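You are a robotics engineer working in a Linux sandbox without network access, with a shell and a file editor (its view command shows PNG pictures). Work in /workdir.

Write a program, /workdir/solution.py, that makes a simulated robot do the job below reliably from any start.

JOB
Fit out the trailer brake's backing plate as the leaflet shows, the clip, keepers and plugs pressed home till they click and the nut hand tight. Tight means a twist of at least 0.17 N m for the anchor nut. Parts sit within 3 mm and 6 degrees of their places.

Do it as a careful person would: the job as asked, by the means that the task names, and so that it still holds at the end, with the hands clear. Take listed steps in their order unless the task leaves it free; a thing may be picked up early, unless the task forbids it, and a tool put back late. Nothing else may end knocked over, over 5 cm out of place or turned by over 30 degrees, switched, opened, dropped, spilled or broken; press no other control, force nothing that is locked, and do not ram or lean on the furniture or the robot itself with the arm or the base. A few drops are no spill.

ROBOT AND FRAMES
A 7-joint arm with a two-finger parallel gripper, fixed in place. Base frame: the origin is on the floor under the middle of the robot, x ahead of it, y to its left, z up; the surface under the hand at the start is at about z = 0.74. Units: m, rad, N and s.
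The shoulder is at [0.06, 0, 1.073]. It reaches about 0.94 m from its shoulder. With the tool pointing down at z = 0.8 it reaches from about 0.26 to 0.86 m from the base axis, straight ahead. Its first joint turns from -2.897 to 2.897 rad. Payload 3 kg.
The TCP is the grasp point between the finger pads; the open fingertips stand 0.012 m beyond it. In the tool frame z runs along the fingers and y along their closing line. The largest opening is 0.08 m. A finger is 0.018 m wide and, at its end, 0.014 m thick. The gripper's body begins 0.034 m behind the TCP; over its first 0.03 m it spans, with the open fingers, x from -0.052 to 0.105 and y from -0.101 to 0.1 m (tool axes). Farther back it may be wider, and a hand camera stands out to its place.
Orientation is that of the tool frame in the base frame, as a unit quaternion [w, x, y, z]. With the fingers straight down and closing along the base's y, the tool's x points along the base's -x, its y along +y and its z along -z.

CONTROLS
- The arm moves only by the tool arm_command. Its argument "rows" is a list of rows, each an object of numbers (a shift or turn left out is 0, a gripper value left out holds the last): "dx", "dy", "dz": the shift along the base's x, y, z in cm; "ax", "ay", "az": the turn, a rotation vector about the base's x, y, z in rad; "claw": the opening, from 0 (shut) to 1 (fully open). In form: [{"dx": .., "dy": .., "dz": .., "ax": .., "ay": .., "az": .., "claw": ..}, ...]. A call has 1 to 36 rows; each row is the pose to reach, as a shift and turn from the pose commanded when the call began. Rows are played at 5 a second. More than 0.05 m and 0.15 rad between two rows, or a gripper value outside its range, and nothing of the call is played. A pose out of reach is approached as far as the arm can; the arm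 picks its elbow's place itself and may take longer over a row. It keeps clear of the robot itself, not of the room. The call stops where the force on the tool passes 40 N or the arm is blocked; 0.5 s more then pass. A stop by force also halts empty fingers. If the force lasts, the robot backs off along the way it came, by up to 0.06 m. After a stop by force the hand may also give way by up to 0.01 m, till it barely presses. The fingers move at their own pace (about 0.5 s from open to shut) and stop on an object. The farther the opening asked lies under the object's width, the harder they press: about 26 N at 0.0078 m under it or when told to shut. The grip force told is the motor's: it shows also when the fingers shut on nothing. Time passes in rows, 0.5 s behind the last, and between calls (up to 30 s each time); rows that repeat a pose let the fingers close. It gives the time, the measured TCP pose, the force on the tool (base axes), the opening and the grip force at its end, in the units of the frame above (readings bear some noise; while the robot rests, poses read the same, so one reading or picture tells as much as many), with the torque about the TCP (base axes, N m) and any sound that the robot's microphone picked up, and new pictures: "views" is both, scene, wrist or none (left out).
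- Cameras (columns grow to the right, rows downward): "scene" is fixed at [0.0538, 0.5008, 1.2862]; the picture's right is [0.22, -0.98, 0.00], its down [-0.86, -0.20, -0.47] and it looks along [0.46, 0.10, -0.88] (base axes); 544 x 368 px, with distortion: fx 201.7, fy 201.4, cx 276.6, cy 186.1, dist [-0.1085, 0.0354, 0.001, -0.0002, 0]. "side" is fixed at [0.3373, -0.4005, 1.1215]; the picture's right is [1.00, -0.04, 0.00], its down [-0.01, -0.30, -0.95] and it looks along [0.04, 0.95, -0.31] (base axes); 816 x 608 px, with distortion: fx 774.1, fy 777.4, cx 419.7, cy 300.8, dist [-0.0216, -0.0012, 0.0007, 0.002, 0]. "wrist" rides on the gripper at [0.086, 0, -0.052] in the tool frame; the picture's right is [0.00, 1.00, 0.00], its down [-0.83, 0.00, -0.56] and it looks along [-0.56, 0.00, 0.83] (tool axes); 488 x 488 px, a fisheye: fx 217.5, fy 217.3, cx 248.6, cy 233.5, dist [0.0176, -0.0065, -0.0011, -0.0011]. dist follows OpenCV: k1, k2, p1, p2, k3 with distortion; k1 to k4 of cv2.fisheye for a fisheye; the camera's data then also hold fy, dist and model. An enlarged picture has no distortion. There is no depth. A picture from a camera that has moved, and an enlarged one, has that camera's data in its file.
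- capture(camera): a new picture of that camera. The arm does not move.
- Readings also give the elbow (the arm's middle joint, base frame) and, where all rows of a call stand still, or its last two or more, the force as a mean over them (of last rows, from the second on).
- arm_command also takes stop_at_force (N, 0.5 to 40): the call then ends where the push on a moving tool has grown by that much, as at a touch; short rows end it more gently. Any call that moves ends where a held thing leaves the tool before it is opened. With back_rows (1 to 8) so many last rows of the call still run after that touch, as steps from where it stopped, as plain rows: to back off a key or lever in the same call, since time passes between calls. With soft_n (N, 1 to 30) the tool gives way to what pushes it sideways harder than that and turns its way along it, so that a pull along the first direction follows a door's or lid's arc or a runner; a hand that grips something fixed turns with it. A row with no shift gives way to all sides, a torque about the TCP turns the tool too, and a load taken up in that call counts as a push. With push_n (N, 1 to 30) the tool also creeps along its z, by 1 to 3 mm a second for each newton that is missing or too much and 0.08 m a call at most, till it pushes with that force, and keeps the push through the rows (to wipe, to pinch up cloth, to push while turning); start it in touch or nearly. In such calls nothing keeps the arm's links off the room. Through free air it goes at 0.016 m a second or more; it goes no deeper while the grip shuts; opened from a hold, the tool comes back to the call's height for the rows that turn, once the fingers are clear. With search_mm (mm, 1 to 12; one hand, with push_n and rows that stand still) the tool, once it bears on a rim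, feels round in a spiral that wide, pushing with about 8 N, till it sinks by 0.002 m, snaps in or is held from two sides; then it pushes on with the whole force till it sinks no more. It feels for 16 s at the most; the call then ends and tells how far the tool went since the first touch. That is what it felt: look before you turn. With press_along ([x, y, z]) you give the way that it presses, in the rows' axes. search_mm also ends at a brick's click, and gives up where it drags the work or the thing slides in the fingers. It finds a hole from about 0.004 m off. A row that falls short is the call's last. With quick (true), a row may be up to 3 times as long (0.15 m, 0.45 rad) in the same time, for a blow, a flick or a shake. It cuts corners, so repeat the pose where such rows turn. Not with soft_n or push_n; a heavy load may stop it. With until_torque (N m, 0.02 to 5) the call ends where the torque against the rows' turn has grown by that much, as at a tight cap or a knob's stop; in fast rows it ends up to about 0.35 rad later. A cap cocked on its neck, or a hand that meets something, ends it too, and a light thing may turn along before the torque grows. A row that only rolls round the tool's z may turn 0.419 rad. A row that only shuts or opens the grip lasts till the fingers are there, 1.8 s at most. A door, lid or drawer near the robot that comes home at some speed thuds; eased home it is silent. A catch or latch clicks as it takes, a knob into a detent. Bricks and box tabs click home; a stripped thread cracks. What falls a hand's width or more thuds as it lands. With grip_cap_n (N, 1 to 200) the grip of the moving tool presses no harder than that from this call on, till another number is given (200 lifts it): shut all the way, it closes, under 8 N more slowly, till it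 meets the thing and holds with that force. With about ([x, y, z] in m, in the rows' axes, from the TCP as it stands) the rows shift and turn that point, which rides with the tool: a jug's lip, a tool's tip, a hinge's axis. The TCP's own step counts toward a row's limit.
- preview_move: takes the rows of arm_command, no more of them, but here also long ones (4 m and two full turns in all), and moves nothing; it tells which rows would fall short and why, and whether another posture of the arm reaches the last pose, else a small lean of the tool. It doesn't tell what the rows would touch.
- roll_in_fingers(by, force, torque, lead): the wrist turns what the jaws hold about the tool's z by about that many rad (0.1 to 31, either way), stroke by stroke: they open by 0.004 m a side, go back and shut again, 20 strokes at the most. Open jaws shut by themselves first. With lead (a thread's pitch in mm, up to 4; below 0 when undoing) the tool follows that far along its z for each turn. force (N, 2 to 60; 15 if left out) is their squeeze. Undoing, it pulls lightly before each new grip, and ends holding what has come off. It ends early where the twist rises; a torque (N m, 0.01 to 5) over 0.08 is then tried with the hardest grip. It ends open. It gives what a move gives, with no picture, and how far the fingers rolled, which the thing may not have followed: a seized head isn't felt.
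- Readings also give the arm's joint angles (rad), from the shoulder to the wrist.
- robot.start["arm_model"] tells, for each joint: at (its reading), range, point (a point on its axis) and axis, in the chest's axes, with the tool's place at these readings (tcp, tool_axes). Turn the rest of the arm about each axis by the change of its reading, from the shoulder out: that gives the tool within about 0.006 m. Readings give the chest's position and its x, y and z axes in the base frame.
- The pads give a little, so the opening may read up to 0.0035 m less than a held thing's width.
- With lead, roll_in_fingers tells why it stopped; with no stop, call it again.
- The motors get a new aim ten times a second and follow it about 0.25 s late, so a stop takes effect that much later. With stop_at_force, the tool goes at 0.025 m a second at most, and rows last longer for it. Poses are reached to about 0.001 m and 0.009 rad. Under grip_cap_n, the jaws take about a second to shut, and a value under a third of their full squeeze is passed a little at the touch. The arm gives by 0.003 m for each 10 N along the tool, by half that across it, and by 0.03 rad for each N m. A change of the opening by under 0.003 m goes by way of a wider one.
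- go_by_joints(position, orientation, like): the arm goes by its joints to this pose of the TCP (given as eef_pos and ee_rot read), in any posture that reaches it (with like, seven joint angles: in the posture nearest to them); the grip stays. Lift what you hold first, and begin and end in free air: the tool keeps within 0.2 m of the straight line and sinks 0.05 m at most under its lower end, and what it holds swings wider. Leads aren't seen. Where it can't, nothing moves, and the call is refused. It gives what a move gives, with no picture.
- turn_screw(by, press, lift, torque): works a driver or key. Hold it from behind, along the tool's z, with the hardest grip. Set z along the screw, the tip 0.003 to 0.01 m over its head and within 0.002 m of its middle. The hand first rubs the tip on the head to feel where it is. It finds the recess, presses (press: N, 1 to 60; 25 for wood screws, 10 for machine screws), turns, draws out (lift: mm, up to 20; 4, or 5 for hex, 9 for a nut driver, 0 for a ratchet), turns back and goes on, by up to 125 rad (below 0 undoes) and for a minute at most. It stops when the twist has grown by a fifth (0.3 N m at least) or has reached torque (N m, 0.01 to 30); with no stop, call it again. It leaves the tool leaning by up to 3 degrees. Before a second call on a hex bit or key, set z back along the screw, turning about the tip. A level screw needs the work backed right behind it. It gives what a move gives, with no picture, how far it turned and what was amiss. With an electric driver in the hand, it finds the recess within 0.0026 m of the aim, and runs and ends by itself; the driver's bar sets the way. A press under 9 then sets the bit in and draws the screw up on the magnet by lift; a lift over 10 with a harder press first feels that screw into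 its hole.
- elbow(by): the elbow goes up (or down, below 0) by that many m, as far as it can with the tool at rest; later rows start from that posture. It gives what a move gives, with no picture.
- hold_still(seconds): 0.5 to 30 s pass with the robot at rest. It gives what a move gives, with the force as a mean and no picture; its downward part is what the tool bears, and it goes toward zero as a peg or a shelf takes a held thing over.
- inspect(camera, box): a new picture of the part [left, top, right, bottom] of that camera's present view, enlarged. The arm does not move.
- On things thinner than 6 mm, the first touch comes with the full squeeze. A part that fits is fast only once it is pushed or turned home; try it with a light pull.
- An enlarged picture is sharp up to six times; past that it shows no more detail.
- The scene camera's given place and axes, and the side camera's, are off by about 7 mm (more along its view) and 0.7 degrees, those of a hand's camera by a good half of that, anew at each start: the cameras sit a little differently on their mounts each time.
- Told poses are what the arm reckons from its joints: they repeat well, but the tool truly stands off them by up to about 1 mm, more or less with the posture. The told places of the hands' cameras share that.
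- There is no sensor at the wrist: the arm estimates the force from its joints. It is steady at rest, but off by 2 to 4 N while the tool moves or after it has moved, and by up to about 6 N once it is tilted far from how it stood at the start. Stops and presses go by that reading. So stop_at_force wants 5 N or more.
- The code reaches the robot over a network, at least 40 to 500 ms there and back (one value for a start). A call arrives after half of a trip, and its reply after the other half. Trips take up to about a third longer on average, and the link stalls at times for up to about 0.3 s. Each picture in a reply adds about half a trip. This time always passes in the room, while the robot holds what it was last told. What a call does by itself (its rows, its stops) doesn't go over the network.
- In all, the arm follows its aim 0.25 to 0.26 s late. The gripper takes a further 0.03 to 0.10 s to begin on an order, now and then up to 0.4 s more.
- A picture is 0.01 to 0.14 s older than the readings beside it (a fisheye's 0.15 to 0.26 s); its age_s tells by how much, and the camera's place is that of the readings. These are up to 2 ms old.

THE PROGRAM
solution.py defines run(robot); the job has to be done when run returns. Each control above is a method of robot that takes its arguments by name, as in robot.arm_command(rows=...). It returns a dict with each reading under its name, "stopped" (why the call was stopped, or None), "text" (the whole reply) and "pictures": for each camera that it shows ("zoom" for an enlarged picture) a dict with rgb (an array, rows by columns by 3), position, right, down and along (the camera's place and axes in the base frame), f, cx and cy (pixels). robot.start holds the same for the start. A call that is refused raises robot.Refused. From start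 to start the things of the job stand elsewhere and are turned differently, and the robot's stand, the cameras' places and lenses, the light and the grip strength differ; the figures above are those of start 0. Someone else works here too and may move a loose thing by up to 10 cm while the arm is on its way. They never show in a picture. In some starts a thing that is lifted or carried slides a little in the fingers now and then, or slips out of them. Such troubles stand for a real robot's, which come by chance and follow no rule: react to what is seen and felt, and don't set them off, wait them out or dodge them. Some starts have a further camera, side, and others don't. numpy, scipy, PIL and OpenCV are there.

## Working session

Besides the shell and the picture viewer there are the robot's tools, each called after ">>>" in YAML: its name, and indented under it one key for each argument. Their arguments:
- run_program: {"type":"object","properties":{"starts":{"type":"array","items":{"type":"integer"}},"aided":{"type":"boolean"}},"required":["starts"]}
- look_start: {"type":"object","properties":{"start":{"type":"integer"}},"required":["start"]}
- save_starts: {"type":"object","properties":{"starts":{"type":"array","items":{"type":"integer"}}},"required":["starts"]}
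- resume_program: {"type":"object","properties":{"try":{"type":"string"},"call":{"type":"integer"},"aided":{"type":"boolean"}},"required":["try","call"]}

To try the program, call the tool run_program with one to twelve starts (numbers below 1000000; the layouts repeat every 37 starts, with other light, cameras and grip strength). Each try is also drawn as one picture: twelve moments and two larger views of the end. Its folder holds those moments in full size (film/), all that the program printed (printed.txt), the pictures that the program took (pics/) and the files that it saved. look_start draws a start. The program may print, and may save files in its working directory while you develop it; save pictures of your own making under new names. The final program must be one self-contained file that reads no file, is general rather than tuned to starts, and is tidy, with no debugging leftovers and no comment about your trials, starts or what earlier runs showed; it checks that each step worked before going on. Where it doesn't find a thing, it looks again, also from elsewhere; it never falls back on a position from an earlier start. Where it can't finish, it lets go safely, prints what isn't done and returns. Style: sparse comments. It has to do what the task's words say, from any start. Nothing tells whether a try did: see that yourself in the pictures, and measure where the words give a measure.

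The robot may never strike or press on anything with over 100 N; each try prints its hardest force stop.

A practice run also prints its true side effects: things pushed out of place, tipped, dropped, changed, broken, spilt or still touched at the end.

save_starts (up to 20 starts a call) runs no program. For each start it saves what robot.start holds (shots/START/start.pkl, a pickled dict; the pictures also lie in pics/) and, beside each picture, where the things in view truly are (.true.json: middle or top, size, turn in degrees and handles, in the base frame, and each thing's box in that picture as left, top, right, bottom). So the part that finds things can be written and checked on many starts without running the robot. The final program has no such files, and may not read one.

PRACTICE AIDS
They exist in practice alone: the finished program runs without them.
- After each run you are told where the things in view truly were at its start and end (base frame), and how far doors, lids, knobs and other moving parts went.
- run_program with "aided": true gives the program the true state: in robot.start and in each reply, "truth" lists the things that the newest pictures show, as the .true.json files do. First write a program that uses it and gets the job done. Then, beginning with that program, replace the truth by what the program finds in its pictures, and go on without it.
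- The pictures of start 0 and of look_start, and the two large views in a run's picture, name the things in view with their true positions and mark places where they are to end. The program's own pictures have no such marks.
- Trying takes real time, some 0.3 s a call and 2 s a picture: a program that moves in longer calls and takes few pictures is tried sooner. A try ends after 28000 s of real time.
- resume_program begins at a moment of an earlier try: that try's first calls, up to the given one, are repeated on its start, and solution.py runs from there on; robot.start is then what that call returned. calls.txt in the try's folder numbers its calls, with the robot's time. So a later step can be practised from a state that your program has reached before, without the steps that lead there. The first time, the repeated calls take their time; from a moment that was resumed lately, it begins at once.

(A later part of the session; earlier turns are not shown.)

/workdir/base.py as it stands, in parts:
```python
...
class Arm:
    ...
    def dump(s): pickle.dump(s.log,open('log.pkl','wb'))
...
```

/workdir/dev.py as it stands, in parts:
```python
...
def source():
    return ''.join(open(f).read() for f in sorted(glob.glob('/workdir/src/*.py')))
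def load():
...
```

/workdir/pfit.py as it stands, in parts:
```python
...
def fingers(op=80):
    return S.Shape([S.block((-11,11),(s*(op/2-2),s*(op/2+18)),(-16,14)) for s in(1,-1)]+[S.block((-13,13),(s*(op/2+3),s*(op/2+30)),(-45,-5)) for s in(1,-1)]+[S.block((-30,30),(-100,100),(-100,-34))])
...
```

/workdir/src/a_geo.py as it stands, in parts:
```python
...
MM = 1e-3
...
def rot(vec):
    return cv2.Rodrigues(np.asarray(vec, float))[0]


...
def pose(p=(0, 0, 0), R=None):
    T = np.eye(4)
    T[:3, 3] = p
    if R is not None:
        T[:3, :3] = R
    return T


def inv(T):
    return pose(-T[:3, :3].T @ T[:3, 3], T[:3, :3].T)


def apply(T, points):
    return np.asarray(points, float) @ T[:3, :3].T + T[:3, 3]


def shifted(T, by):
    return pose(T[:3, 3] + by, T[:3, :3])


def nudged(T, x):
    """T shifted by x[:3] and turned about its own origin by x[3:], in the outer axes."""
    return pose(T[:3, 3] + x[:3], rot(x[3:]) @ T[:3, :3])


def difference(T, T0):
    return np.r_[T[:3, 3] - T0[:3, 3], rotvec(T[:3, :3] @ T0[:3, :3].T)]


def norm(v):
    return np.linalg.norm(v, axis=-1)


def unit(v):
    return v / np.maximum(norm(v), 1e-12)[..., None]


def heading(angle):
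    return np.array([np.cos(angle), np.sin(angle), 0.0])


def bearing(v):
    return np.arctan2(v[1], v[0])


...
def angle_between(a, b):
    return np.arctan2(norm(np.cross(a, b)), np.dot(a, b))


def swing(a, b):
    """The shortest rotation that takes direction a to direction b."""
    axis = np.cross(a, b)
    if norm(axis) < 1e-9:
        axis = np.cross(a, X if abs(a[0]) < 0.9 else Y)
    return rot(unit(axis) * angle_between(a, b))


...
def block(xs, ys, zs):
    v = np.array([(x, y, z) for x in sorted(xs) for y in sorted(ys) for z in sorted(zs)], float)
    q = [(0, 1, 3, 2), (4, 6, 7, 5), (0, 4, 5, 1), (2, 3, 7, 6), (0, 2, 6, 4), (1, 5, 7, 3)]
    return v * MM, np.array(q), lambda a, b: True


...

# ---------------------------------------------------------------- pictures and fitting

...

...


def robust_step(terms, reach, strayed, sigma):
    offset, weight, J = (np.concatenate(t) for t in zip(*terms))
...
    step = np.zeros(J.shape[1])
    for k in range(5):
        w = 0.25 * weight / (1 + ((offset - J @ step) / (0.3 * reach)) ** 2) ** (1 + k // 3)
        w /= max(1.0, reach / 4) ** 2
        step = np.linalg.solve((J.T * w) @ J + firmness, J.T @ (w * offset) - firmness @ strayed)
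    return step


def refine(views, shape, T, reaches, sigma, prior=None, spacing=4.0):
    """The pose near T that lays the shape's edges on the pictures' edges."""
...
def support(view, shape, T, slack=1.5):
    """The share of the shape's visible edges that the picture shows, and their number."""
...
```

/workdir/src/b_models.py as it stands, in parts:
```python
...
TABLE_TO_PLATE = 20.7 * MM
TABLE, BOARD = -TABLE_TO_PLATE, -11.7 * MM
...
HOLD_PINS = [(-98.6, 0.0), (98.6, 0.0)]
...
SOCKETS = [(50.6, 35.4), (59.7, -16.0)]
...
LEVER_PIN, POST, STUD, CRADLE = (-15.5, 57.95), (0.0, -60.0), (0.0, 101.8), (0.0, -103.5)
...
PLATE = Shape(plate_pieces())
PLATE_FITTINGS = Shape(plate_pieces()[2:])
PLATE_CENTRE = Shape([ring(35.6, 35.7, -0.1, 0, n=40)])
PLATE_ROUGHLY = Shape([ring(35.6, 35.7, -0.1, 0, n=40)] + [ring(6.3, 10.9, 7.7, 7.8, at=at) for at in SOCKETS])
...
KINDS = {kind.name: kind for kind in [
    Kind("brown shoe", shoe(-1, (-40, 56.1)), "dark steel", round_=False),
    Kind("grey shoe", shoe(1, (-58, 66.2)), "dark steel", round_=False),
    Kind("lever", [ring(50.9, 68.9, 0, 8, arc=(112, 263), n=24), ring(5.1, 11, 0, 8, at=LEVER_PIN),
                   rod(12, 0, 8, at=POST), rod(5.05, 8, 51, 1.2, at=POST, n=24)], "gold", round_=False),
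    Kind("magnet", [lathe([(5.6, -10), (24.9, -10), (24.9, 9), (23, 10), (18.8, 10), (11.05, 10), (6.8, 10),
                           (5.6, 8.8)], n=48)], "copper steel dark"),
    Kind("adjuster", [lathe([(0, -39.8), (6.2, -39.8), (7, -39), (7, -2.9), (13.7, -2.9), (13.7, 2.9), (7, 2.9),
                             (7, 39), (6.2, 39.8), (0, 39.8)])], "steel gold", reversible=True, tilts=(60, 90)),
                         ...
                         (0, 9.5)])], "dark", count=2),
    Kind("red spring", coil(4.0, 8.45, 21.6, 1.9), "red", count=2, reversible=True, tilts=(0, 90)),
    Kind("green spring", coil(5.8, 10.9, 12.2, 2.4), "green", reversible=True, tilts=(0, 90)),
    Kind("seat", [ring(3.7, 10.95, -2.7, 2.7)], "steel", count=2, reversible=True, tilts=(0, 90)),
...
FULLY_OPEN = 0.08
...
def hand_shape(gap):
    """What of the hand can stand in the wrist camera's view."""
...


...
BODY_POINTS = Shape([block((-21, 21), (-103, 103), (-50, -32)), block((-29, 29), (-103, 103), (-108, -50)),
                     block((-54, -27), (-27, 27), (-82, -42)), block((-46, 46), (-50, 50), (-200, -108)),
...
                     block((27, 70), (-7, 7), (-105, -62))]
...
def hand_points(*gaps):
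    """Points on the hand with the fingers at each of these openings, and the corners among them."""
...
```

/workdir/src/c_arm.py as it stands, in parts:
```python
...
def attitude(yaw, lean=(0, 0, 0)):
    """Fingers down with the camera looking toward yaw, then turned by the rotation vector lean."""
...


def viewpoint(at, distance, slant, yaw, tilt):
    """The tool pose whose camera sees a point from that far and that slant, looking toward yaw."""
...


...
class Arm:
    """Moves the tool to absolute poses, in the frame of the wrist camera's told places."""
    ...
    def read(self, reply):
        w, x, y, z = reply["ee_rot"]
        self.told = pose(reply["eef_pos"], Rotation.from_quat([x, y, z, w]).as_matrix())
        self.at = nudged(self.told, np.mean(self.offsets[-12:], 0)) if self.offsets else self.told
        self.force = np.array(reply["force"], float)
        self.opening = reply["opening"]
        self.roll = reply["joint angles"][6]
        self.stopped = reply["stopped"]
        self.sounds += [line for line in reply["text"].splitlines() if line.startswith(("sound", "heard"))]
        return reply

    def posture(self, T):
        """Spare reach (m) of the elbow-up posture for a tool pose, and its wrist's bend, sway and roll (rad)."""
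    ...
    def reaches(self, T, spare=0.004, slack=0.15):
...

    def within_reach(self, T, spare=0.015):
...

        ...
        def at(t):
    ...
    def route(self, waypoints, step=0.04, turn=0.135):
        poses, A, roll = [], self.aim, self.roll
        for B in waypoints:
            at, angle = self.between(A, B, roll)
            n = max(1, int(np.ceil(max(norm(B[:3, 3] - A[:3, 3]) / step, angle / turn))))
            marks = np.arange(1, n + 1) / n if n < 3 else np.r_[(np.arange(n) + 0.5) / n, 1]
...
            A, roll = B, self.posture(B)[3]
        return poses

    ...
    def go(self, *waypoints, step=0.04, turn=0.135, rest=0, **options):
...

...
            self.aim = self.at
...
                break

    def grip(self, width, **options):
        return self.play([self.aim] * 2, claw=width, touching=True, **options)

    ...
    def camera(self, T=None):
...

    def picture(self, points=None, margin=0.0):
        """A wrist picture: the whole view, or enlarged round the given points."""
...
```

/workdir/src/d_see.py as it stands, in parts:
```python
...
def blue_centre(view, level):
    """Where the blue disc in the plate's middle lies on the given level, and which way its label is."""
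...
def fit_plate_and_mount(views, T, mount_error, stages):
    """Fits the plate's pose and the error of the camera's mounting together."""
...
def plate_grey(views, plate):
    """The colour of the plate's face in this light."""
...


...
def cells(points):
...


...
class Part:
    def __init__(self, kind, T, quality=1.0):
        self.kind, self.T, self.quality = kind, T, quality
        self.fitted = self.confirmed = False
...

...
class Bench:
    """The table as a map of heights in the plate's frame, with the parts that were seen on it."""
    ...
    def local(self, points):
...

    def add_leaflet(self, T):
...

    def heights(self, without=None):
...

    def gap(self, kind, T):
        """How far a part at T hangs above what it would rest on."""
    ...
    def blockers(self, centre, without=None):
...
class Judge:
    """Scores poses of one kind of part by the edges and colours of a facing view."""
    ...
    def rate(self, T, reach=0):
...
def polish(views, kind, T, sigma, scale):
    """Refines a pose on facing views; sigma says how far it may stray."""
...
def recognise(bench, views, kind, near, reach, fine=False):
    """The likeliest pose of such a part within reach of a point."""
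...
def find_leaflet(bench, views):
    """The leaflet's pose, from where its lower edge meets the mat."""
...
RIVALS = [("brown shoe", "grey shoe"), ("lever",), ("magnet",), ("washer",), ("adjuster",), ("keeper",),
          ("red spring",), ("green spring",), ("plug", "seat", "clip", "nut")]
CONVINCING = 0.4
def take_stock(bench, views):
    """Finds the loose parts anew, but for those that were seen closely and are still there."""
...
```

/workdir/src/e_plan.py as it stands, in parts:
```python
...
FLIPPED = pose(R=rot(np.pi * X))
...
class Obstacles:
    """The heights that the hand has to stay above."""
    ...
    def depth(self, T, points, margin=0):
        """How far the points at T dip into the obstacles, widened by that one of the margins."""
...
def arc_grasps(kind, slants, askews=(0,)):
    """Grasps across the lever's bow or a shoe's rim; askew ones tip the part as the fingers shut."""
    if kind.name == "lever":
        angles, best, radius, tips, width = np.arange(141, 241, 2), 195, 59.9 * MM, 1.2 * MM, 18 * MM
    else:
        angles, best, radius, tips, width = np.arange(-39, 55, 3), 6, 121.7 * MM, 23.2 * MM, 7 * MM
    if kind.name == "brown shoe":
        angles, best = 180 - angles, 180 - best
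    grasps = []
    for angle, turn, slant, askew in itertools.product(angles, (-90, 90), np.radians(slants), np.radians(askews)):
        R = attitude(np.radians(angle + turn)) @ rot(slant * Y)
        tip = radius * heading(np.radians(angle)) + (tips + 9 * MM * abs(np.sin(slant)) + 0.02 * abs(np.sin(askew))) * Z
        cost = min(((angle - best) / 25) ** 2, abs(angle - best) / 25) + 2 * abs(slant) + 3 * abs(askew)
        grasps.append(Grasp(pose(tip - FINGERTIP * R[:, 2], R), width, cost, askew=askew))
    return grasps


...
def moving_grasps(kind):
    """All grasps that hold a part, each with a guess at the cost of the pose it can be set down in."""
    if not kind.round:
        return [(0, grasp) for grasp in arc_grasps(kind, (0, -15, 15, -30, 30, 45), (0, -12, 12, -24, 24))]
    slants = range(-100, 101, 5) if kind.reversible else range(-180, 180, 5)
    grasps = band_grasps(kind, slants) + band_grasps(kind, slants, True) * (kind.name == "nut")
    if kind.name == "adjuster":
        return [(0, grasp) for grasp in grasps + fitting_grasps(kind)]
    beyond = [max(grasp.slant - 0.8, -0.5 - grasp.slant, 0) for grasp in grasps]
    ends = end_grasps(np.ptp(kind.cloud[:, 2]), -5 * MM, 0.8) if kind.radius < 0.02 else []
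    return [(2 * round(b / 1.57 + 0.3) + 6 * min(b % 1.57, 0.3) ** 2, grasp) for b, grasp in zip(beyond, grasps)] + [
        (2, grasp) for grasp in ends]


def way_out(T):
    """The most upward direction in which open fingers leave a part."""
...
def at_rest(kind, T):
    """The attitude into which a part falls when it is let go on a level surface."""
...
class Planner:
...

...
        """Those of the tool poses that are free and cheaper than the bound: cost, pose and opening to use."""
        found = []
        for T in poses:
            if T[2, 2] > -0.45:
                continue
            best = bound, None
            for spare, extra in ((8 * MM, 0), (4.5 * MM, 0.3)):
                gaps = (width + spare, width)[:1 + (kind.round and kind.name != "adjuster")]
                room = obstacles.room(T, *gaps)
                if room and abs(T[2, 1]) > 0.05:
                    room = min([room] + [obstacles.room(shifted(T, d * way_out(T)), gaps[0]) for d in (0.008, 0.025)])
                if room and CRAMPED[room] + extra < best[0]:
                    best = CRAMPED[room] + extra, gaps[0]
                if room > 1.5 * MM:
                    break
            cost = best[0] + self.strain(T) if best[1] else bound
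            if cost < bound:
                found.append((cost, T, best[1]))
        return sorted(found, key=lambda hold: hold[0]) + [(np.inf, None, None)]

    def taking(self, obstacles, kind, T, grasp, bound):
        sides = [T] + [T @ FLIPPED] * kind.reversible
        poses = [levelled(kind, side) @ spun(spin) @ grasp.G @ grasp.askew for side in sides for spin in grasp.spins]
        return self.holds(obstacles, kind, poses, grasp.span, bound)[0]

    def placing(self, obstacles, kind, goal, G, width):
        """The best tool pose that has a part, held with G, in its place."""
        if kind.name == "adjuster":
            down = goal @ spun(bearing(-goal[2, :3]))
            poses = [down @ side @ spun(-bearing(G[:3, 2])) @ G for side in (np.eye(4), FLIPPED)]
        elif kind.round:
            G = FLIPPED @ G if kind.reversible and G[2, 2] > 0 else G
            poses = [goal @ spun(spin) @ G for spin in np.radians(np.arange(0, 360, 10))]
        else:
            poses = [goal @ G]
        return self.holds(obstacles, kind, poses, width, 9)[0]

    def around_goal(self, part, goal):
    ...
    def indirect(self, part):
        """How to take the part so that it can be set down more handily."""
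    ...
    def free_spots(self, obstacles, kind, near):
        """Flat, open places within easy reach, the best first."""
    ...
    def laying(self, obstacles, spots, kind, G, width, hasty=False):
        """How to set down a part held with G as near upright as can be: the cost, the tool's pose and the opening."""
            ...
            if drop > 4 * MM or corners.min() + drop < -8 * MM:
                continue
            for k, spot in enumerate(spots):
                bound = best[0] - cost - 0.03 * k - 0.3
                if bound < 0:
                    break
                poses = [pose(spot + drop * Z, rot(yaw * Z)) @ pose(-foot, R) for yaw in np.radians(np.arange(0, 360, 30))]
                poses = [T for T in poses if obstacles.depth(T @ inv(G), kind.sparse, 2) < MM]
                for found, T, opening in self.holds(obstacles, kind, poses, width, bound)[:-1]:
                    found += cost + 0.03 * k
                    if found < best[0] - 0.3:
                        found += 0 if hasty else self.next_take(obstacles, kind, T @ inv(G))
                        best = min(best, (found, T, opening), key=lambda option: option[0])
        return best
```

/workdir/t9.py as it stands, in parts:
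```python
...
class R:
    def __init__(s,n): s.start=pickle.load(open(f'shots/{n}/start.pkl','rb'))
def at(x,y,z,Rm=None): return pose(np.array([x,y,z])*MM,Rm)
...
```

```bash
cd /workdir && python3 - <<'E'
p='src/e_plan.py'; s=open(p).read()
s=s.replace("np.arange(140, 241, 5), 192,","np.arange(141, 241, 2), 195,")
s=s.replace('''    def holds(self, obstacles, poses, width, bound, closed=False):''','''    def holds(self, obstacles, kind, poses, width, bound):''')
s=s.replace("gaps = (width + spare, width)[:1 + closed]","gaps = (width + spare, width)[:1 + (kind.round and kind.name != \"adjuster\")]")
s=s.replace('''self.holds(obstacles, poses, grasp.span, bound, kind.round and kind.name != "adjuster")[0]''','''self.holds(obstacles, kind, poses, grasp.span, bound)[0]''')
s=s.replace("self.holds(obstacles, poses, width, 9)[0]","self.holds(obstacles, kind, poses, width, 9)[0]")
s=s.replace("self.holds(obstacles, poses, width, bound)[:-1]","self.holds(obstacles, kind, poses, width, bound)[:-1]")
open(p,'w').write(s)

p='src/a_geo.py'; s=open(p).read()
s=s.replace('''    firmness = 1 / np.asarray(sigma, float) ** 2
''','''    root = np.diag(sigma) if np.ndim(sigma) == 1 else sigma
    firmness = np.linalg.inv(root @ root.T)
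''').replace("(J.T * w) @ J + np.diag(firmness), J.T @ (w * offset) - firmness * strayed)","(J.T * w) @ J + firmness, J.T @ (w * offset) - firmness @ strayed)")
s=s.replace('''def robust_step(''','''def in_axes(T, sigma):
    """The spread of a pose, given along the axes of T."""
    return np.kron(np.eye(2), T[:3, :3]) * sigma


def robust_step(''')
open(p,'w').write(s)

p='src/b_models.py'; s=open(p).read()
s=s.replace("block((-46, 46), (-50, 50), (-200, -108)),","block((-46, 46), (-50, 50), (-200, -108)),\n                     block((-55, 55), (-55, 55), (-270, -200)),")
open(p,'w').write(s)

p='src/c_arm.py'; s=open(p).read()
s=s.replace('''            poses += [at(t) for t in marks]
''','''            poses += [at(t) for t in marks] + [B] * (n > 2)
''')
s=s.replace('''    def grip(self''','''    def home_in(self, T):
        """Goes the last bit to T, correcting by the readings."""
        for _ in range(3):
            self.aim = self.at
            if norm(difference(T, self.at) * [1, 1, 0.5, 0.04, 0.04, 0.04]) < 0.3 * MM or not self.go(T, step=0.006, rest=1):
                break

    def grip(self''')
open(p,'w').write(s)
E
cat > src/f_job.py <<'E'


# ---------------------------------------------------------------- the job

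class Step:
    """A part's place on the plate or the lever, and the heights above it (mm) at which it meets its pins."""

    def __init__(self, name, at, height, entries, fastening=None):
        self.kind, self.fastening, self.on_lever = KINDS[name], fastening, at == POST
        self.place = pose(np.r_[at, height] * MM, rot(np.pi / 2 * Y) if name == "adjuster" else None)
        self.entries = np.array(entries) * MM


STEPS = ([Step("lever", (0, 0), 0, (24.1, 14)), Step("green spring", POST, 14.1, (43,)),
          Step("magnet", POST, 30.2, (30.8,)), Step("clip", POST, 47, (10.8,), "press"),
          Step("brown shoe", (0, 0), 0, (39.7, 11.7)), Step("grey shoe", (0, 0), 0, (39.7, 11.7))]
         + [Step("plug", at, 10.25, (7.1,), "press") for at in SOCKETS] + [Step("adjuster", CRADLE, 18, (13.4, 6.7))]
         + [Step("seat", at, 24.3, (36.6,)) for at in HOLD_PINS]
         + [Step("red spring", at, 37.8, (31.2,)) for at in HOLD_PINS]
         + [Step("keeper", at, 54, (9.6,), "press") for at in HOLD_PINS]
         + [Step("washer", STUD, 23.8, (19.6,)), Step("nut", STUD, 31.4, (16.4,), "screw")])

PLATE_LEVEL = 0.74 + TABLE_TO_PLATE
STANDOFF = 0.045
TOUCH = 7


class Stuck(Exception):
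    """The job can't go on."""


class Job:
    def __init__(self, robot):
        self.robot, self.arm = robot, Arm(robot)
        self.bench = self.planner = self.lever = None
        self.held = self.hold = self.width = None
        self.surveys = 0

    # ------------------------------------------------------------ getting about

    def outline(self):
        """Points on the hand and on what it holds."""
        hand = hand_points(FULLY_OPEN, 0.04, 0)[0]
        return hand if self.held is None else np.vstack([hand, apply(self.hold, self.held.kind.sparse)])

    def travel(self, T, claw=None):
        """Goes to T over the top of everything. True if the arm got there."""
        arm, points, obstacles = self.arm, self.outline(), Obstacles(self.bench, self.held)

        def lowest(P):
            return P[2, 3] + (points @ P[2, :3]).min() - self.bench.plate[2, 3]

        def raised(P, level):
            return arm.within_reach(shifted(P, (level - lowest(P)) * Z)) if lowest(P) < level else P

        for level in np.arange(0.075, 0.34, 0.025):
            corners = [raised(arm.aim, level), raised(T, level)]
            way = arm.route(corners, 0.025, 0.15)
            way = way[next(k for k, P in enumerate(way) if P is corners[0]):]
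            if all(lowest(P) > 0.06 and obstacles.depth(P, points, 3) < -0.005 for P in way):
                break
        corners = [P for P in corners if P is not arm.aim and P is not T]
        if arm.go(*corners, T, rest=1, claw=claw):
            return True
        log("travel failed", arm.stopped)  # dev
        self.planner.failed.append(T)
        return False

    def slide(self, T, zones=(0,), force=TOUCH):
        """Goes straight to T till something is touched, slowly at these distances from T."""
        start = self.arm.aim
        way = difference(start, T)
        left, poses = norm(way[:3]), []
        while left > 0:
            left = max(0, left - (1 * MM if any(-3 * MM < left - zone < 4.5 * MM for zone in zones) else 3.5 * MM))
            poses.append(nudged(T, way * left / norm(way[:3])))
        return self.arm.play(poses, touching=True, stop_at_force=force)

    def back_out(self, distance=STANDOFF):
        self.arm.go(*(shifted(self.arm.aim, d * way_out(self.arm.aim)) for d in (min(0.01, distance / 2), distance)),
                    step=0.012, rest=1)

    # ------------------------------------------------------------ looking

    def find_plate(self):
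        arm = self.arm
        for toward, out in ((0.65, 0.5), (0.3, 0.55), (1.0, 0.55), (0.65, 0.62), (-0.2, 0.5), (1.5, 0.5)):
            arm.go(pose(arm.shoulder * [1, 1, 0] + out * heading(toward) + 1.08 * Z,
                        attitude(toward, 0.3 * heading(toward + np.pi / 2))), rest=1)
            found = blue_centre(arm.picture(), PLATE_LEVEL - 3 * MM)
            if found is None:
                continue
            plate = pose(np.r_[found[0][:2], PLATE_LEVEL], rot((found[1] - np.pi / 2) * Z))
            views = []
            for yaw, tilt, distance, slant in ((-1.5, 0, 0.27, 0.35), (-0.6, 0.3, 0.25, 0.1), (0.4, 0, 0.26, 0.45),
                                               (1.4, -0.25, 0.3, 0.55), (2.2, 0.2, 0.26, 0.15), (3.1, 0, 0.27, 0.35)):
                T = viewpoint(plate[:3, 3], distance, slant, bearing(plate[:3, 3] - arm.shoulder) + yaw, tilt)
                arm.go(arm.within_reach(T), rest=1)
                views.append(arm.picture(apply(plate, [0.135 * heading(a) for a in np.arange(8) * np.pi / 4])))
            stages = ([(PLATE_CENTRE, r) for r in (30, 16, 8, 4)] + [(PLATE_ROUGHLY, r) for r in (8, 5, 3)]
                      + [(PLATE, r) for r in (5, 4, 3, 2, 2)])
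            plate, mount_error = fit_plate_and_mount(views, plate, np.eye(4), stages)
            if np.mean([support(view, PLATE, plate)[0] for view in views]) > 0.5:
                arm.mount_error, arm.white = mount_error, plate_grey(views, plate)
                return plate, views
        raise Stuck("the backing plate was not found")

    def sweep(self, plate, along, across):
        """Pictures of the whole bench from a row of places."""
        arm, views = self.arm, []
        for u in along + np.linspace(-0.37, 0.43, 5):
            options = [viewpoint(apply(plate, [u, across, TABLE]), 0.35, slant, bearing(-plate[:3, 0]), tilt)
                       for slant, tilt in ((0.1, 0.25), (0.2, 0.1), (0.3, 0), (0.45, -0.15), (0, 0.4), (-0.2, 0.5))]
            T = next((T for T in options if arm.reaches(T, 0.01)), arm.within_reach(options[0]))
            if self.bench:
                self.travel(T, FULLY_OPEN)
            else:
                arm.go(T, rest=1)
            views.append(arm.picture())
            for vs in ((-0.25, 0.04), (0.0, 0.29)):
                views.append(arm.picture(apply(plate, [(u + du, v, TABLE) for du in (-0.12, 0.12) for v in vs])))
        return views

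    def get_bearings(self):
        plate, close = self.find_plate()
        views = self.sweep(plate, 0, 0)
        plate, self.arm.mount_error = fit_plate_and_mount(close + [v for v in views[3:12] if v.dist is None], plate,
                                                          self.arm.mount_error, [(PLATE, r) for r in (3, 2, 2)])
        for view in views:
            view.cam = view.told @ self.arm.mount_error
        self.bench = Bench(plate)
        self.planner = Planner(self.arm, self.bench)
        leaflet = find_leaflet(self.bench, views)
        if leaflet is not None:
            self.bench.add_leaflet(leaflet)
        take_stock(self.bench, views)
        log("plate", plate[:3, 3] / MM, difference(self.arm.mount_error, np.eye(4)) / MM, leaflet is not None)  # dev
        log_stock(self.bench)  # dev

    def survey(self):
        self.surveys += 1
        along, across = ((0, 0), (-0.07, -0.08), (0.07, 0.04))[self.surveys % 3]
        views = self.sweep(self.bench.plate, along, across)
        keep("survey", views, self)  # dev
        take_stock(self.bench, views)
        log_stock(self.bench)  # dev

    def viewpoints(self, part):
        """Two tool poses from which a part shows well, from different sides."""
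        arm, kind, centre = self.arm, part.kind, part.centre
        obstacles, hand = Obstacles(self.bench), self.outline()
        others = Obstacles(self.bench, part)
        marks = apply(part.T, kind.sparse[::12]) + 3 * MM * Z
        usual = 0.55 - 2 * kind.radius
        options = []
        for yaw, slant, tilt, farther in itertools.product(np.radians(np.arange(0, 360, 20)), (0, 0.25, -0.3),
                                                           (0, -0.25, -0.5, 0.25), (1, 1.35)):
            distance = farther * (0.17 + 0.8 * kind.radius)
            T = viewpoint(centre, distance, usual + slant, yaw, tilt)
            if -0.1 < usual + slant + tilt < 0.85 - kind.radius / distance and arm.reaches(T, 0.012):
                eye = arm.camera(T)[:3, 3]
                sight = self.bench.local(marks[:, None] + np.linspace(0.02, 0.6, 40)[:, None] * (eye - marks)[:, None])
                blocked = (others.heights[cells(sight)] > sight[..., 2]).any(1).mean()
                sway, roll = arm.posture(T)[2:]
                options.append((2 * blocked + 0.5 * abs(tilt) + abs(slant) + farther + 0.2 * abs(sway), roll,
                                unit(eye - centre), T))
        chosen, roll, first = [], arm.roll, None
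        for _ in range(2):
            options.sort(key=lambda o: o[0] + 0.07 * abs(o[1] - roll) + (
                0 if first is None else 3 * max(0, 1.3 * usual - angle_between(o[2], first))))
            for _, roll, first, T in options:
                if obstacles.depth(T, hand, 3) < -0.008:
                    chosen.append(T)
                    break
        return chosen

    def picture_of(self, part, margin):
        view = self.arm.picture(apply(part.T, part.kind.sparse), margin)
        view.blockers = self.bench.blockers(part.centre, part)
        return view

    def examine(self, part):
        """Looks closely at a part and corrects its kind and pose. Gives the pictures, or None if it isn't there."""
        views = [self.picture_of(part, 0.016) for T in self.viewpoints(part) if self.travel(T, FULLY_OPEN)]
        self.bench.parts.remove(part)
        names = next(names for names in RIVALS if part.kind.name in names)
        kinds = [KINDS[name] for name in names if KINDS[name] is part.kind or KINDS[name].count > sum(
            p.kind.name == name and (p.fitted or p.confirmed) for p in self.bench.parts)]
        if not views:
            return None
        results = [recognise(self.bench, views, kind, part.centre, 0.008, fine=True) for kind in kinds]
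        found = max(results, key=lambda found: found.quality + 0.02 * (found.kind is part.kind))
        keep("examine", views, self, part.kind.name, part.T, found.kind.name, found.T)  # dev
        log("examine", part.kind.name, [(r.kind.name, round(r.quality, 2)) for r in results], "moved",  # dev
            (found.centre - part.centre) / MM, "tilt", tilt_of(found.T), "gap", self.bench.gap(found.kind, found.T) / MM)  # dev
        if found.quality < CONVINCING:
            return None
        part.kind, part.T, part.quality, part.confirmed = found.kind, found.T, found.quality, True
        self.bench.parts.append(part)
        return views

    def find(self, kind):
        """A loose part of this kind and close pictures of it."""
        for _ in range(4):
            loose = [p for p in self.bench.parts if p.kind is kind and not p.fitted]
            for part in sorted(loose, key=lambda p: norm(p.centre - self.arm.shoulder) + 0.2 * p.tries):
                views = self.examine(part)
                if views and part.kind is kind:
                    return part, views
            self.survey()
        raise Stuck(f"no {kind.name} was found")

    # ------------------------------------------------------------ taking up and setting down

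    def take(self, part, views, reach):
        """Grasps and lifts a part. True if it is in the hand."""
        arm, kind = self.arm, part.kind
        T = part.T @ reach.before
        if not self.travel(shifted(T, STANDOFF * way_out(T)), reach.opening):
            self.planner.failed.append(T)
            return False
        view = self.picture_of(part, 0.008)
        fit = polish([view], kind, part.T, [0.002] * 3 + [0.0005] * 3, 0.4 * kind.scale)
        quality = Judge(self.bench, view, kind, part.centre, 0).rate(fit)
        astray = norm(np.cross(fit[:3, 3] - part.T[:3, 3], unit(part.centre - view.cam[:3, 3])))
        keep("pregrasp", [view], self, kind.name, part.T, fit)  # dev
        log("pregrasp", round(quality, 2), "shift", (fit[:3, 3] - part.T[:3, 3]) / MM, "astray", astray / MM,  # dev
            "tool tilt", tilt_of(T @ FLIPPED), "hold", inv(reach.after)[:3, 3] / MM, "open", reach.opening / MM)  # dev
        if quality < 0.7 * CONVINCING or astray > 2 * MM:
            return False
        part.T = polish(views + [view, view], kind, part.T, [0.001] * 3 + [0.0005] * 3, 0.4 * kind.scale)
        T = part.T @ reach.before
        arm.go(shifted(T, 0.028 * way_out(T)), step=0.01)
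        arm.aim = arm.at
        self.slide(T)
        miss = difference(arm.at, T)
        if norm(miss[:3]) < 2.5 * MM:
            if arm.stopped:
                arm.go(shifted(arm.at, 0.6 * MM * way_out(T)))
            arm.grip(0)
            log("gripped", miss / MM, arm.opening / MM, reach.width / MM, arm.force)  # dev
            if -4.5 * MM < arm.opening - reach.width < 2.5 * MM:
                self.held, self.width, self.hold = part, reach.width, inv(reach.after)
                arm.go(shifted(arm.aim, 0.012 * Z), step=0.004)
                arm.go(shifted(arm.aim, 0.05 * Z), step=0.015, rest=1)
                return self.look_in_hand()
            arm.grip(reach.opening)
        log("take failed", miss / MM, arm.stopped)  # dev
        self.planner.failed.append(T)
        self.back_out()
        return False

    def still_held(self):
        if self.held and self.arm.opening < max(self.width - 6 * MM, 1.5 * MM):
            log("lost", self.held.kind.name)  # dev
            self.bench.parts.remove(self.held)
            self.held = None
        return self.held is not None

    def look_in_hand(self, also=()):
        """Measures how the part sits in the fingers. True if it is there."""
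        if not self.still_held():
            return False
        arm, part, kind = self.arm, self.held, self.held.kind
        self.view = view = arm.picture(np.vstack([apply(arm.at @ self.hold, kind.sparse), *also]), 0.007)
        view.hand = hand_shape(self.width + 1.5 * MM), view.tool
        guess = view.tool @ self.hold
        firm = 0.004 if kind.round and kind.name != "adjuster" else 0.02
        sigma = in_axes(view.tool, [1.5 * MM, 0.7 * MM, 1.5 * MM, firm, 0.03, firm])
        part.T = polish([view], kind, guess, sigma, 0.3 * kind.scale)
        quality = Judge(self.bench, view, kind, part.centre, 0).rate(part.T)
        keep("in hand", [view], self, kind.name, guess, part.T)  # dev
        log("in hand", round(quality, 2), difference(inv(view.tool) @ part.T, self.hold) / MM, arm.opening / MM)  # dev
        self.hold = inv(view.tool) @ part.T
        return True

    def let_go(self, opening):
        part, self.held = self.held, None
        part.T = self.arm.at @ self.hold
        self.arm.grip(opening)
        self.back_out()
        return part

    def set_down(self):
        """Sets the held part down on a free spot, as near upright as the grasp allows."""
        part, planner = self.held, self.planner
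        obstacles = Obstacles(self.bench, part)
        for _ in range(3):
            spots = planner.free_spots(obstacles, part.kind, part.centre)
            _, T, opening = planner.laying(obstacles, spots, part.kind, inv(self.hold), self.width)
            if T is None:
                break
            log("set down", self.bench.local(T[:3, 3]) / MM, "tool", tilt_of(T @ FLIPPED), "part", tilt_of(T @ self.hold))  # dev
            arrived = self.travel(shifted(T, 0.025 * Z))
            if not self.still_held():
                return
            if arrived:
                self.arm.aim = self.arm.at
                self.slide(shifted(T, -0.7 * MM * Z), (1.5 * MM,))
                log("  down", difference(self.arm.at, T) / MM, self.arm.stopped)  # dev
                if self.arm.at[2, 3] < T[2, 3] + 4 * MM:
                    self.let_go(opening)
                    rest = at_rest(part.kind, part.T)
                    part.T, part.confirmed = shifted(rest, -self.bench.gap(part.kind, rest) * Z), False
                    return
            planner.failed.append(T)
        raise Stuck(f"the {part.kind.name} could not be set down")

    # ------------------------------------------------------------ fitting

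    def goal(self, step, plate=None):
        plate = self.bench.plate if plate is None else plate
        return plate @ (self.lever if step.on_lever else np.eye(4)) @ step.place

    def sight_goal(self, step, views):
        """The step's place as these pictures show it."""
        lever = KINDS["lever"]
        fitted = [p for p in self.bench.parts if p.fitted or p is self.held]
        for view in views:
            view.blockers = [(p.kind.shape, p.T) for p in fitted]
        plate = self.bench.plate
        sigma = [1 * MM] * 3 + [0.002, 0.002, 0.003]
        plate = refine(views[:1], PLATE, plate, (4, 3, 2), sigma)
        plate = refine(views, PLATE, plate, (6, 4, 3), sigma, self.bench.plate)
        if step.on_lever:
            for view in views:
                view.blockers = [(p.kind.shape, p.T) for p in fitted if p.kind is not lever] + [(PLATE_FITTINGS, plate)]
            sigma = [0.5 * MM, 0.5 * MM, 0.02 * MM, 0.0002, 0.0002, 0.008]
            self.lever = inv(plate) @ refine(views, lever.shape, plate @ self.lever, (8, 5, 3, 3), sigma)
        keep("sight", views, self, plate)  # dev
        log("sight", difference(plate, self.bench.plate) / MM,  # dev
            *(["post", apply(self.lever, np.r_[POST, 0] * MM) / MM] if step.on_lever else []))  # dev
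        return self.goal(step, plate)

    def tool_for(self, goal, T):
        """The tool pose nearest to T that has the held part at the goal."""
        kind, now = self.held.kind, T @ self.hold
        if kind.round:
            axis = goal[:3, 2] * (np.sign(goal[:3, 2] @ now[:3, 2]) if kind.reversible else 1)
            goal = pose(goal[:3, 3], swing(now[:3, 2], axis) @ now[:3, :3])
        return goal @ inv(self.hold)

    def plan_placing(self, step):
        """The tool's pose for letting go in the step's place, the opening, and how far the part then drops."""
        part, goal = self.held, self.goal(step)
        obstacles = self.planner.around_goal(part, goal)
        for early in (0, 1 * MM, 2.5 * MM):
            _, T, opening = self.planner.placing(obstacles, part.kind, shifted(goal, early * Z), inv(self.hold), self.width)
            if T is not None:
                return shifted(T, -early * Z), opening, early
        return None

    def insert(self, step):
        """Brings the held part down onto its place. Gives the tool's pose for that place and the opening, or None."""
        arm = self.arm
        for attempt in range(4):
            plan = self.plan_placing(step)
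            if plan is None:
                return None
            T, opening, early = plan
            entry = step.entries[0]
            hover = shifted(T, (entry + 7 * MM) * Z)
            if attempt and norm(difference(hover, arm.aim)) < 0.1:
                arrived = arm.go(hover, step=0.01, rest=1)
            else:
                arrived = self.travel(hover)
            if not arrived:
                self.planner.failed.append(T)
            if not self.look_in_hand([self.goal(step)[:3, 3] + entry * Z] * step.kind.round):
                return None
            if not arrived:
                continue
            wide = arm.picture()
            wide.hand = self.view.hand
            T = self.tool_for(self.sight_goal(step, [wide, self.view]), T)
            arm.home_in(shifted(T, (entry + 3 * MM) * Z))
            log("aligned", difference(arm.at, shifted(T, (entry + 3 * MM) * Z)) / MM, "early", early)  # dev
            arm.aim = arm.at
            self.slide(shifted(T, (early or -1 * MM) * Z), np.r_[step.entries + 1 * MM - early, 1 * MM])
            short = arm.at[2, 3] - T[2, 3]
            log("inserted", difference(arm.at, T) / MM, arm.stopped, arm.force)  # dev
            if not self.still_held():
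                return None
            if short < {"press": entry - 2.5 * MM, "screw": entry + 1.5 * MM, None: early + 1.5 * MM}[step.fastening]:
                return T, opening
            arm.go(shifted(arm.at, (entry + 7 * MM - short) * Z), step=0.008)
        return None

    def press_home(self, T):
        """Pushes the held part down till it clicks."""
        arm = self.arm
        for force in (12, 20, 30):
            if arm.sounds:
                break
            self.slide(shifted(arm.aim, -(force * 0.3 * MM + 3 * MM) * Z), (0, 0.006, 0.012), force)
            log("pressed", force, difference(arm.at, T) / MM, arm.stopped, arm.force, arm.sounds)  # dev
        return bool(arm.sounds)

    def screw_down(self, T):
        arm = self.arm
        for _ in range(5):
            reply = arm.read(self.robot.roll_in_fingers(by=12.5, lead=1.5, torque=0.25))
            arm.aim = arm.at
            log("rolled", difference(arm.at, T) / MM, reply["text"])  # dev
            self.picture_of(self.held, 0.02)  # dev
            if arm.stopped:
                break
        return True

    def check(self, part, step):
        """Looks whether the part sits in its place."""
        goal = self.goal(step)
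        part.T = self.tool_free_goal(part, goal)
        view = self.picture_of(part, 0.012)
        view.blockers = view.blockers + [(PLATE_FITTINGS, self.bench.plate)]
        fit = polish([view], part.kind, part.T, [1 * MM] * 3 + [0.01] * 3, 0.4 * part.kind.scale)
        keep("check", [view], self, part.kind.name, part.T, fit)  # dev
        log("check", round(Judge(self.bench, view, part.kind, part.centre, 0).rate(fit), 2), difference(fit, part.T) / MM)  # dev
        if part.kind.name == "lever":
            self.lever = np.eye(4)
        return True

    @staticmethod
    def tool_free_goal(part, goal):
        if not part.kind.round:
            return goal
        axis = goal[:3, 2] * (np.sign(goal[:3, 2] @ part.T[:3, 2]) if part.kind.reversible else 1)
        return pose(goal[:3, 3], swing(part.T[:3, 2], axis) @ part.T[:3, :3])

    def fit(self, step):
        for _ in range(12):
            part, views = self.find(step.kind)
            reach = self.planner.direct(part, self.goal(step))
            direct = reach is not None
            reach = reach or self.planner.indirect(part)
            if reach is None or not self.take(part, views, reach):
                part.tries += 1
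                continue
            self.arm.sounds = []
            seated = self.insert(step) if direct else None
            if seated:
                T, opening = seated
                if step.fastening == "press":
                    self.press_home(T)
                if step.fastening == "screw":
                    self.screw_down(T)
                self.let_go(opening)
                part.fitted = self.check(part, step)
                if part.fitted:
                    return
            elif self.still_held():
                self.set_down()
        raise Stuck(f"the {step.kind.name} could not be fitted")


def run(robot):
    job = Job(robot)
    job.get_bearings()
    for step in STEPS:
        job.fit(step)
E
sed -i 's/        self.fitted = self.confirmed = False/        self.fitted = self.confirmed = False\n        self.tries = 0/' src/d_see.py
cat > devrun.py <<'E'
import sys,os,pickle,time,traceback,copy,io
sys.path.insert(0,'/workdir')
from dev import S,np
import sol
from sol import *
cv2.setNumThreads(1)
def fmt(x):
    if isinstance(x,np.ndarray): return '['+' '.join('%.1f'%v for v in x.ravel())+']'
    if isinstance(x,(float,np.floating)): return '%.2f'%x
    return str(x).replace('np.float64','')
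class P:
    n=0; t=0
    def __init__(s,robot): s.r=robot; s.start=robot.start; s.Refused=robot.Refused
    def __getattr__(s,name):
        f=getattr(s.r,name)
        def call(**k):
            o=f(**k); P.n+=1; P.t=o.get('time',P.t)
            with open('calls.log','a') as L:
                k2={a:(len(b) if a=='rows' else b) for a,b in k.items() if a!='box'}
                extra=[l for l in o['text'].splitlines() if not l.startswith(('time','eef_pos','ee_rot','force','wrist_torque','opening','grip_force','joint','elbow','chest'))]
                print(P.n,fmt(P.t),name,k2,*( [fmt(np.array(o['eef_pos'])*1e3),fmt(np.array(o['force'])),o['opening'],o['grip_force'],np.round(o['joint angles'],2).tolist(),extra] if name not in('inspect','capture') else []),file=L)
            return o
        return call
def log(*a):
    with open('log.txt','a') as L: print(f'{P.n:4d} {P.t:5.0f}',*map(fmt,a),file=L)
class Pk(pickle.Pickler):
    def persistent_id(s,o):
        if isinstance(o,Kind): return ('k',o.name)
        if isinstance(o,Shape):
            for n,k in KINDS.items():
                if k.shape is o: return ('s',n)
            for n in ('PLATE','PLATE_FITTINGS','LEAFLET'):
                if getattr(sol,n) is o: return ('g',n)
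        if isinstance(o,P): return ('r','')
class Up(pickle.Unpickler):
    robot=None
    def persistent_load(s,i): return {'k':lambda n:KINDS[n],'s':lambda n:KINDS[n].shape,'g':lambda n:getattr(sol,n),'r':lambda n:s.robot}[i[0]](i[1])
def slim(v):
    v=copy.copy(v); v.blurred={}; v.covered=None; return v
def keep(tag,views,job,*a):
    os.makedirs('keep',exist_ok=True)
    with open(f'keep/{P.n:04d}_{tag.replace(" ","")}.pkl','wb') as f: Pk(f).dump(dict(tag=tag,views=[slim(v) for v in views],plate=job.bench.plate,leaflet=job.bench.leaflet,parts=job.bench.parts,hold=job.hold,width=job.width,lever=job.lever,opening=job.arm.opening,a=a))
def load(f,robot=None):
    u=Up(open(f,'rb')); u.robot=robot; return u.load()
def tilt_of(T): return round(float(np.degrees(angle_between(T[:3,2],Z))),1)
def log_stock(b):
    log('stock',len(b.parts),'; '.join(f"{p.kind.name} {fmt(b.local(p.centre)[:2]*1e3)} {tilt_of(p.T):.0f} q{p.quality:.2f}" for p in b.parts if not p.fitted))
sol.log,sol.keep,sol.tilt_of,sol.log_stock=log,keep,tilt_of,log_stock
def save(job,k):
    os.makedirs('state',exist_ok=True)
    b=job.bench
    with open(f'state/{k:02d}.pkl','wb') as f: Pk(f).dump(dict(n=P.n,plate=b.plate,leaflet=b.leaflet,parts=b.parts,lever=job.lever,arm={a:v for a,v in vars(job.arm).items() if a!='robot'}))
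def play(robot,resume=None,first=0,last=17,only=None):
    robot=P(robot)
    if resume: robot.start=dict(pickle.load(open('/workdir/shots/0/start.pkl','rb')),**{k:v for k,v in robot.start.items() if k!='pictures'})
    if resume: robot.start['pictures']=pickle.load(open(resume+'/start.pkl','rb'))
    pickle.dump(robot.start['pictures'],open('start.pkl','wb'))
    job=Job(robot)
    try:
        if resume:
            d=load(f'{resume}/state/{first:02d}.pkl'); P.n=d['n']
            vars(job.arm).update(d['arm']); job.bench=Bench(d['plate']); job.bench.parts=d['parts']; job.lever=d['lever']
            if d['leaflet'] is not None: job.bench.add_leaflet(d['leaflet'])
            job.planner=Planner(job.arm,job.bench)
        else: job.get_bearings()
        for k,step in enumerate(STEPS):
            if k<first or k>=last or (only and k not in only): continue
            save(job,k); log('=====',k,step.kind.name,'cpu',time.process_time())
            job.fit(step)
        save(job,last); log('done')
    except Exception: log(traceback.format_exc()); print(traceback.format_exc()[-600:])
E
cat > solution.py <<'E'
import sys; sys.path.insert(0,'/workdir')
import devrun
def run(robot): devrun.play(robot,last=4)
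E
python3 -c "import devrun"
```

```text
(no output)
```

>>> run_program:
  starts: [1]

```text
start 1: the program ran to its end; ended at 195 s after 131 calls; force stops 0; side effects: none; picture: runs/010_start1/film.png
truly, at the start (base frame, m): curved magnet lever middle [0.506, 0.509, 0.782], turned -45.0 degrees; short green spring middle [0.598, 0.577, 0.746], turned -60.0 degrees; round brake magnet middle [0.38, 0.315, 0.759], turned 145.0 degrees; brown lined brake shoe middle [0.33, 0.614, 0.768], turned -16.0 degrees; grey lined brake shoe middle [0.908, 0.111, 0.769], turned 97.0 degrees; star wheel adjuster middle [0.753, -0.043, 0.763], turned -132.0 degrees; spring seat middle [0.801, 0.302, 0.76], turned -45.0 degrees; red hold down spring middle [0.676, 0.107, 0.76], turned -1.0 degrees; spring seat middle [0.834, 0.269, 0.76], turned -45.0 degrees; red hold down spring middle [0.701, 0.142, 0.76], turned -155.0 degrees; wide anchor washer middle [0.636, 0.134, 0.759], turned -45.0 degrees; white magnet clip middle [0.554, 0.165, 0.756], turned -141.0 degrees; gold spring keeper middle [0.839, -0.028, 0.745], turned -18.0 degrees; rubber blanking plug middle [0.521, 0.136, 0.749], turned -107.0 degrees; gold spring keeper middle [0.762, 0.214, 0.754], turned -157.0 degrees; rubber blanking plug middle [0.739, 0.045, 0.758], turned -25.0 degrees
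truly, at the end (base frame, m): curved magnet lever middle [0.584, 0.362, 0.786], turned -44.0 degrees; short green spring middle [0.564, 0.3, 0.775], turned -85.0 degrees; round brake magnet middle [0.564, 0.3, 0.791], turned 100.0 degrees; brown lined brake shoe middle [0.33, 0.614, 0.768], turned -16.0 degrees; grey lined brake shoe middle [0.908, 0.111, 0.769], turned 97.0 degrees; star wheel adjuster middle [0.753, -0.043, 0.763], turned -132.0 degrees; spring seat middle [0.801, 0.302, 0.76], turned -45.0 degrees; red hold down spring middle [0.676, 0.107, 0.76], turned -1.0 degrees; spring seat middle [0.834, 0.269, 0.76], turned -45.0 degrees; red hold down spring middle [0.701, 0.142, 0.76], turned -155.0 degrees; wide anchor washer middle [0.636, 0.134, 0.759], turned -45.0 degrees; white magnet clip middle [0.563, 0.3, 0.809], turned -155.0 degrees; gold spring keeper middle [0.839, -0.028, 0.745], turned -18.0 degrees; rubber blanking plug middle [0.521, 0.136, 0.749], turned -107.0 degrees; gold spring keeper middle [0.762, 0.214, 0.754], turned -157.0 degrees; rubber blanking plug middle [0.739, 0.045, 0.758], turned -25.0 degrees
```

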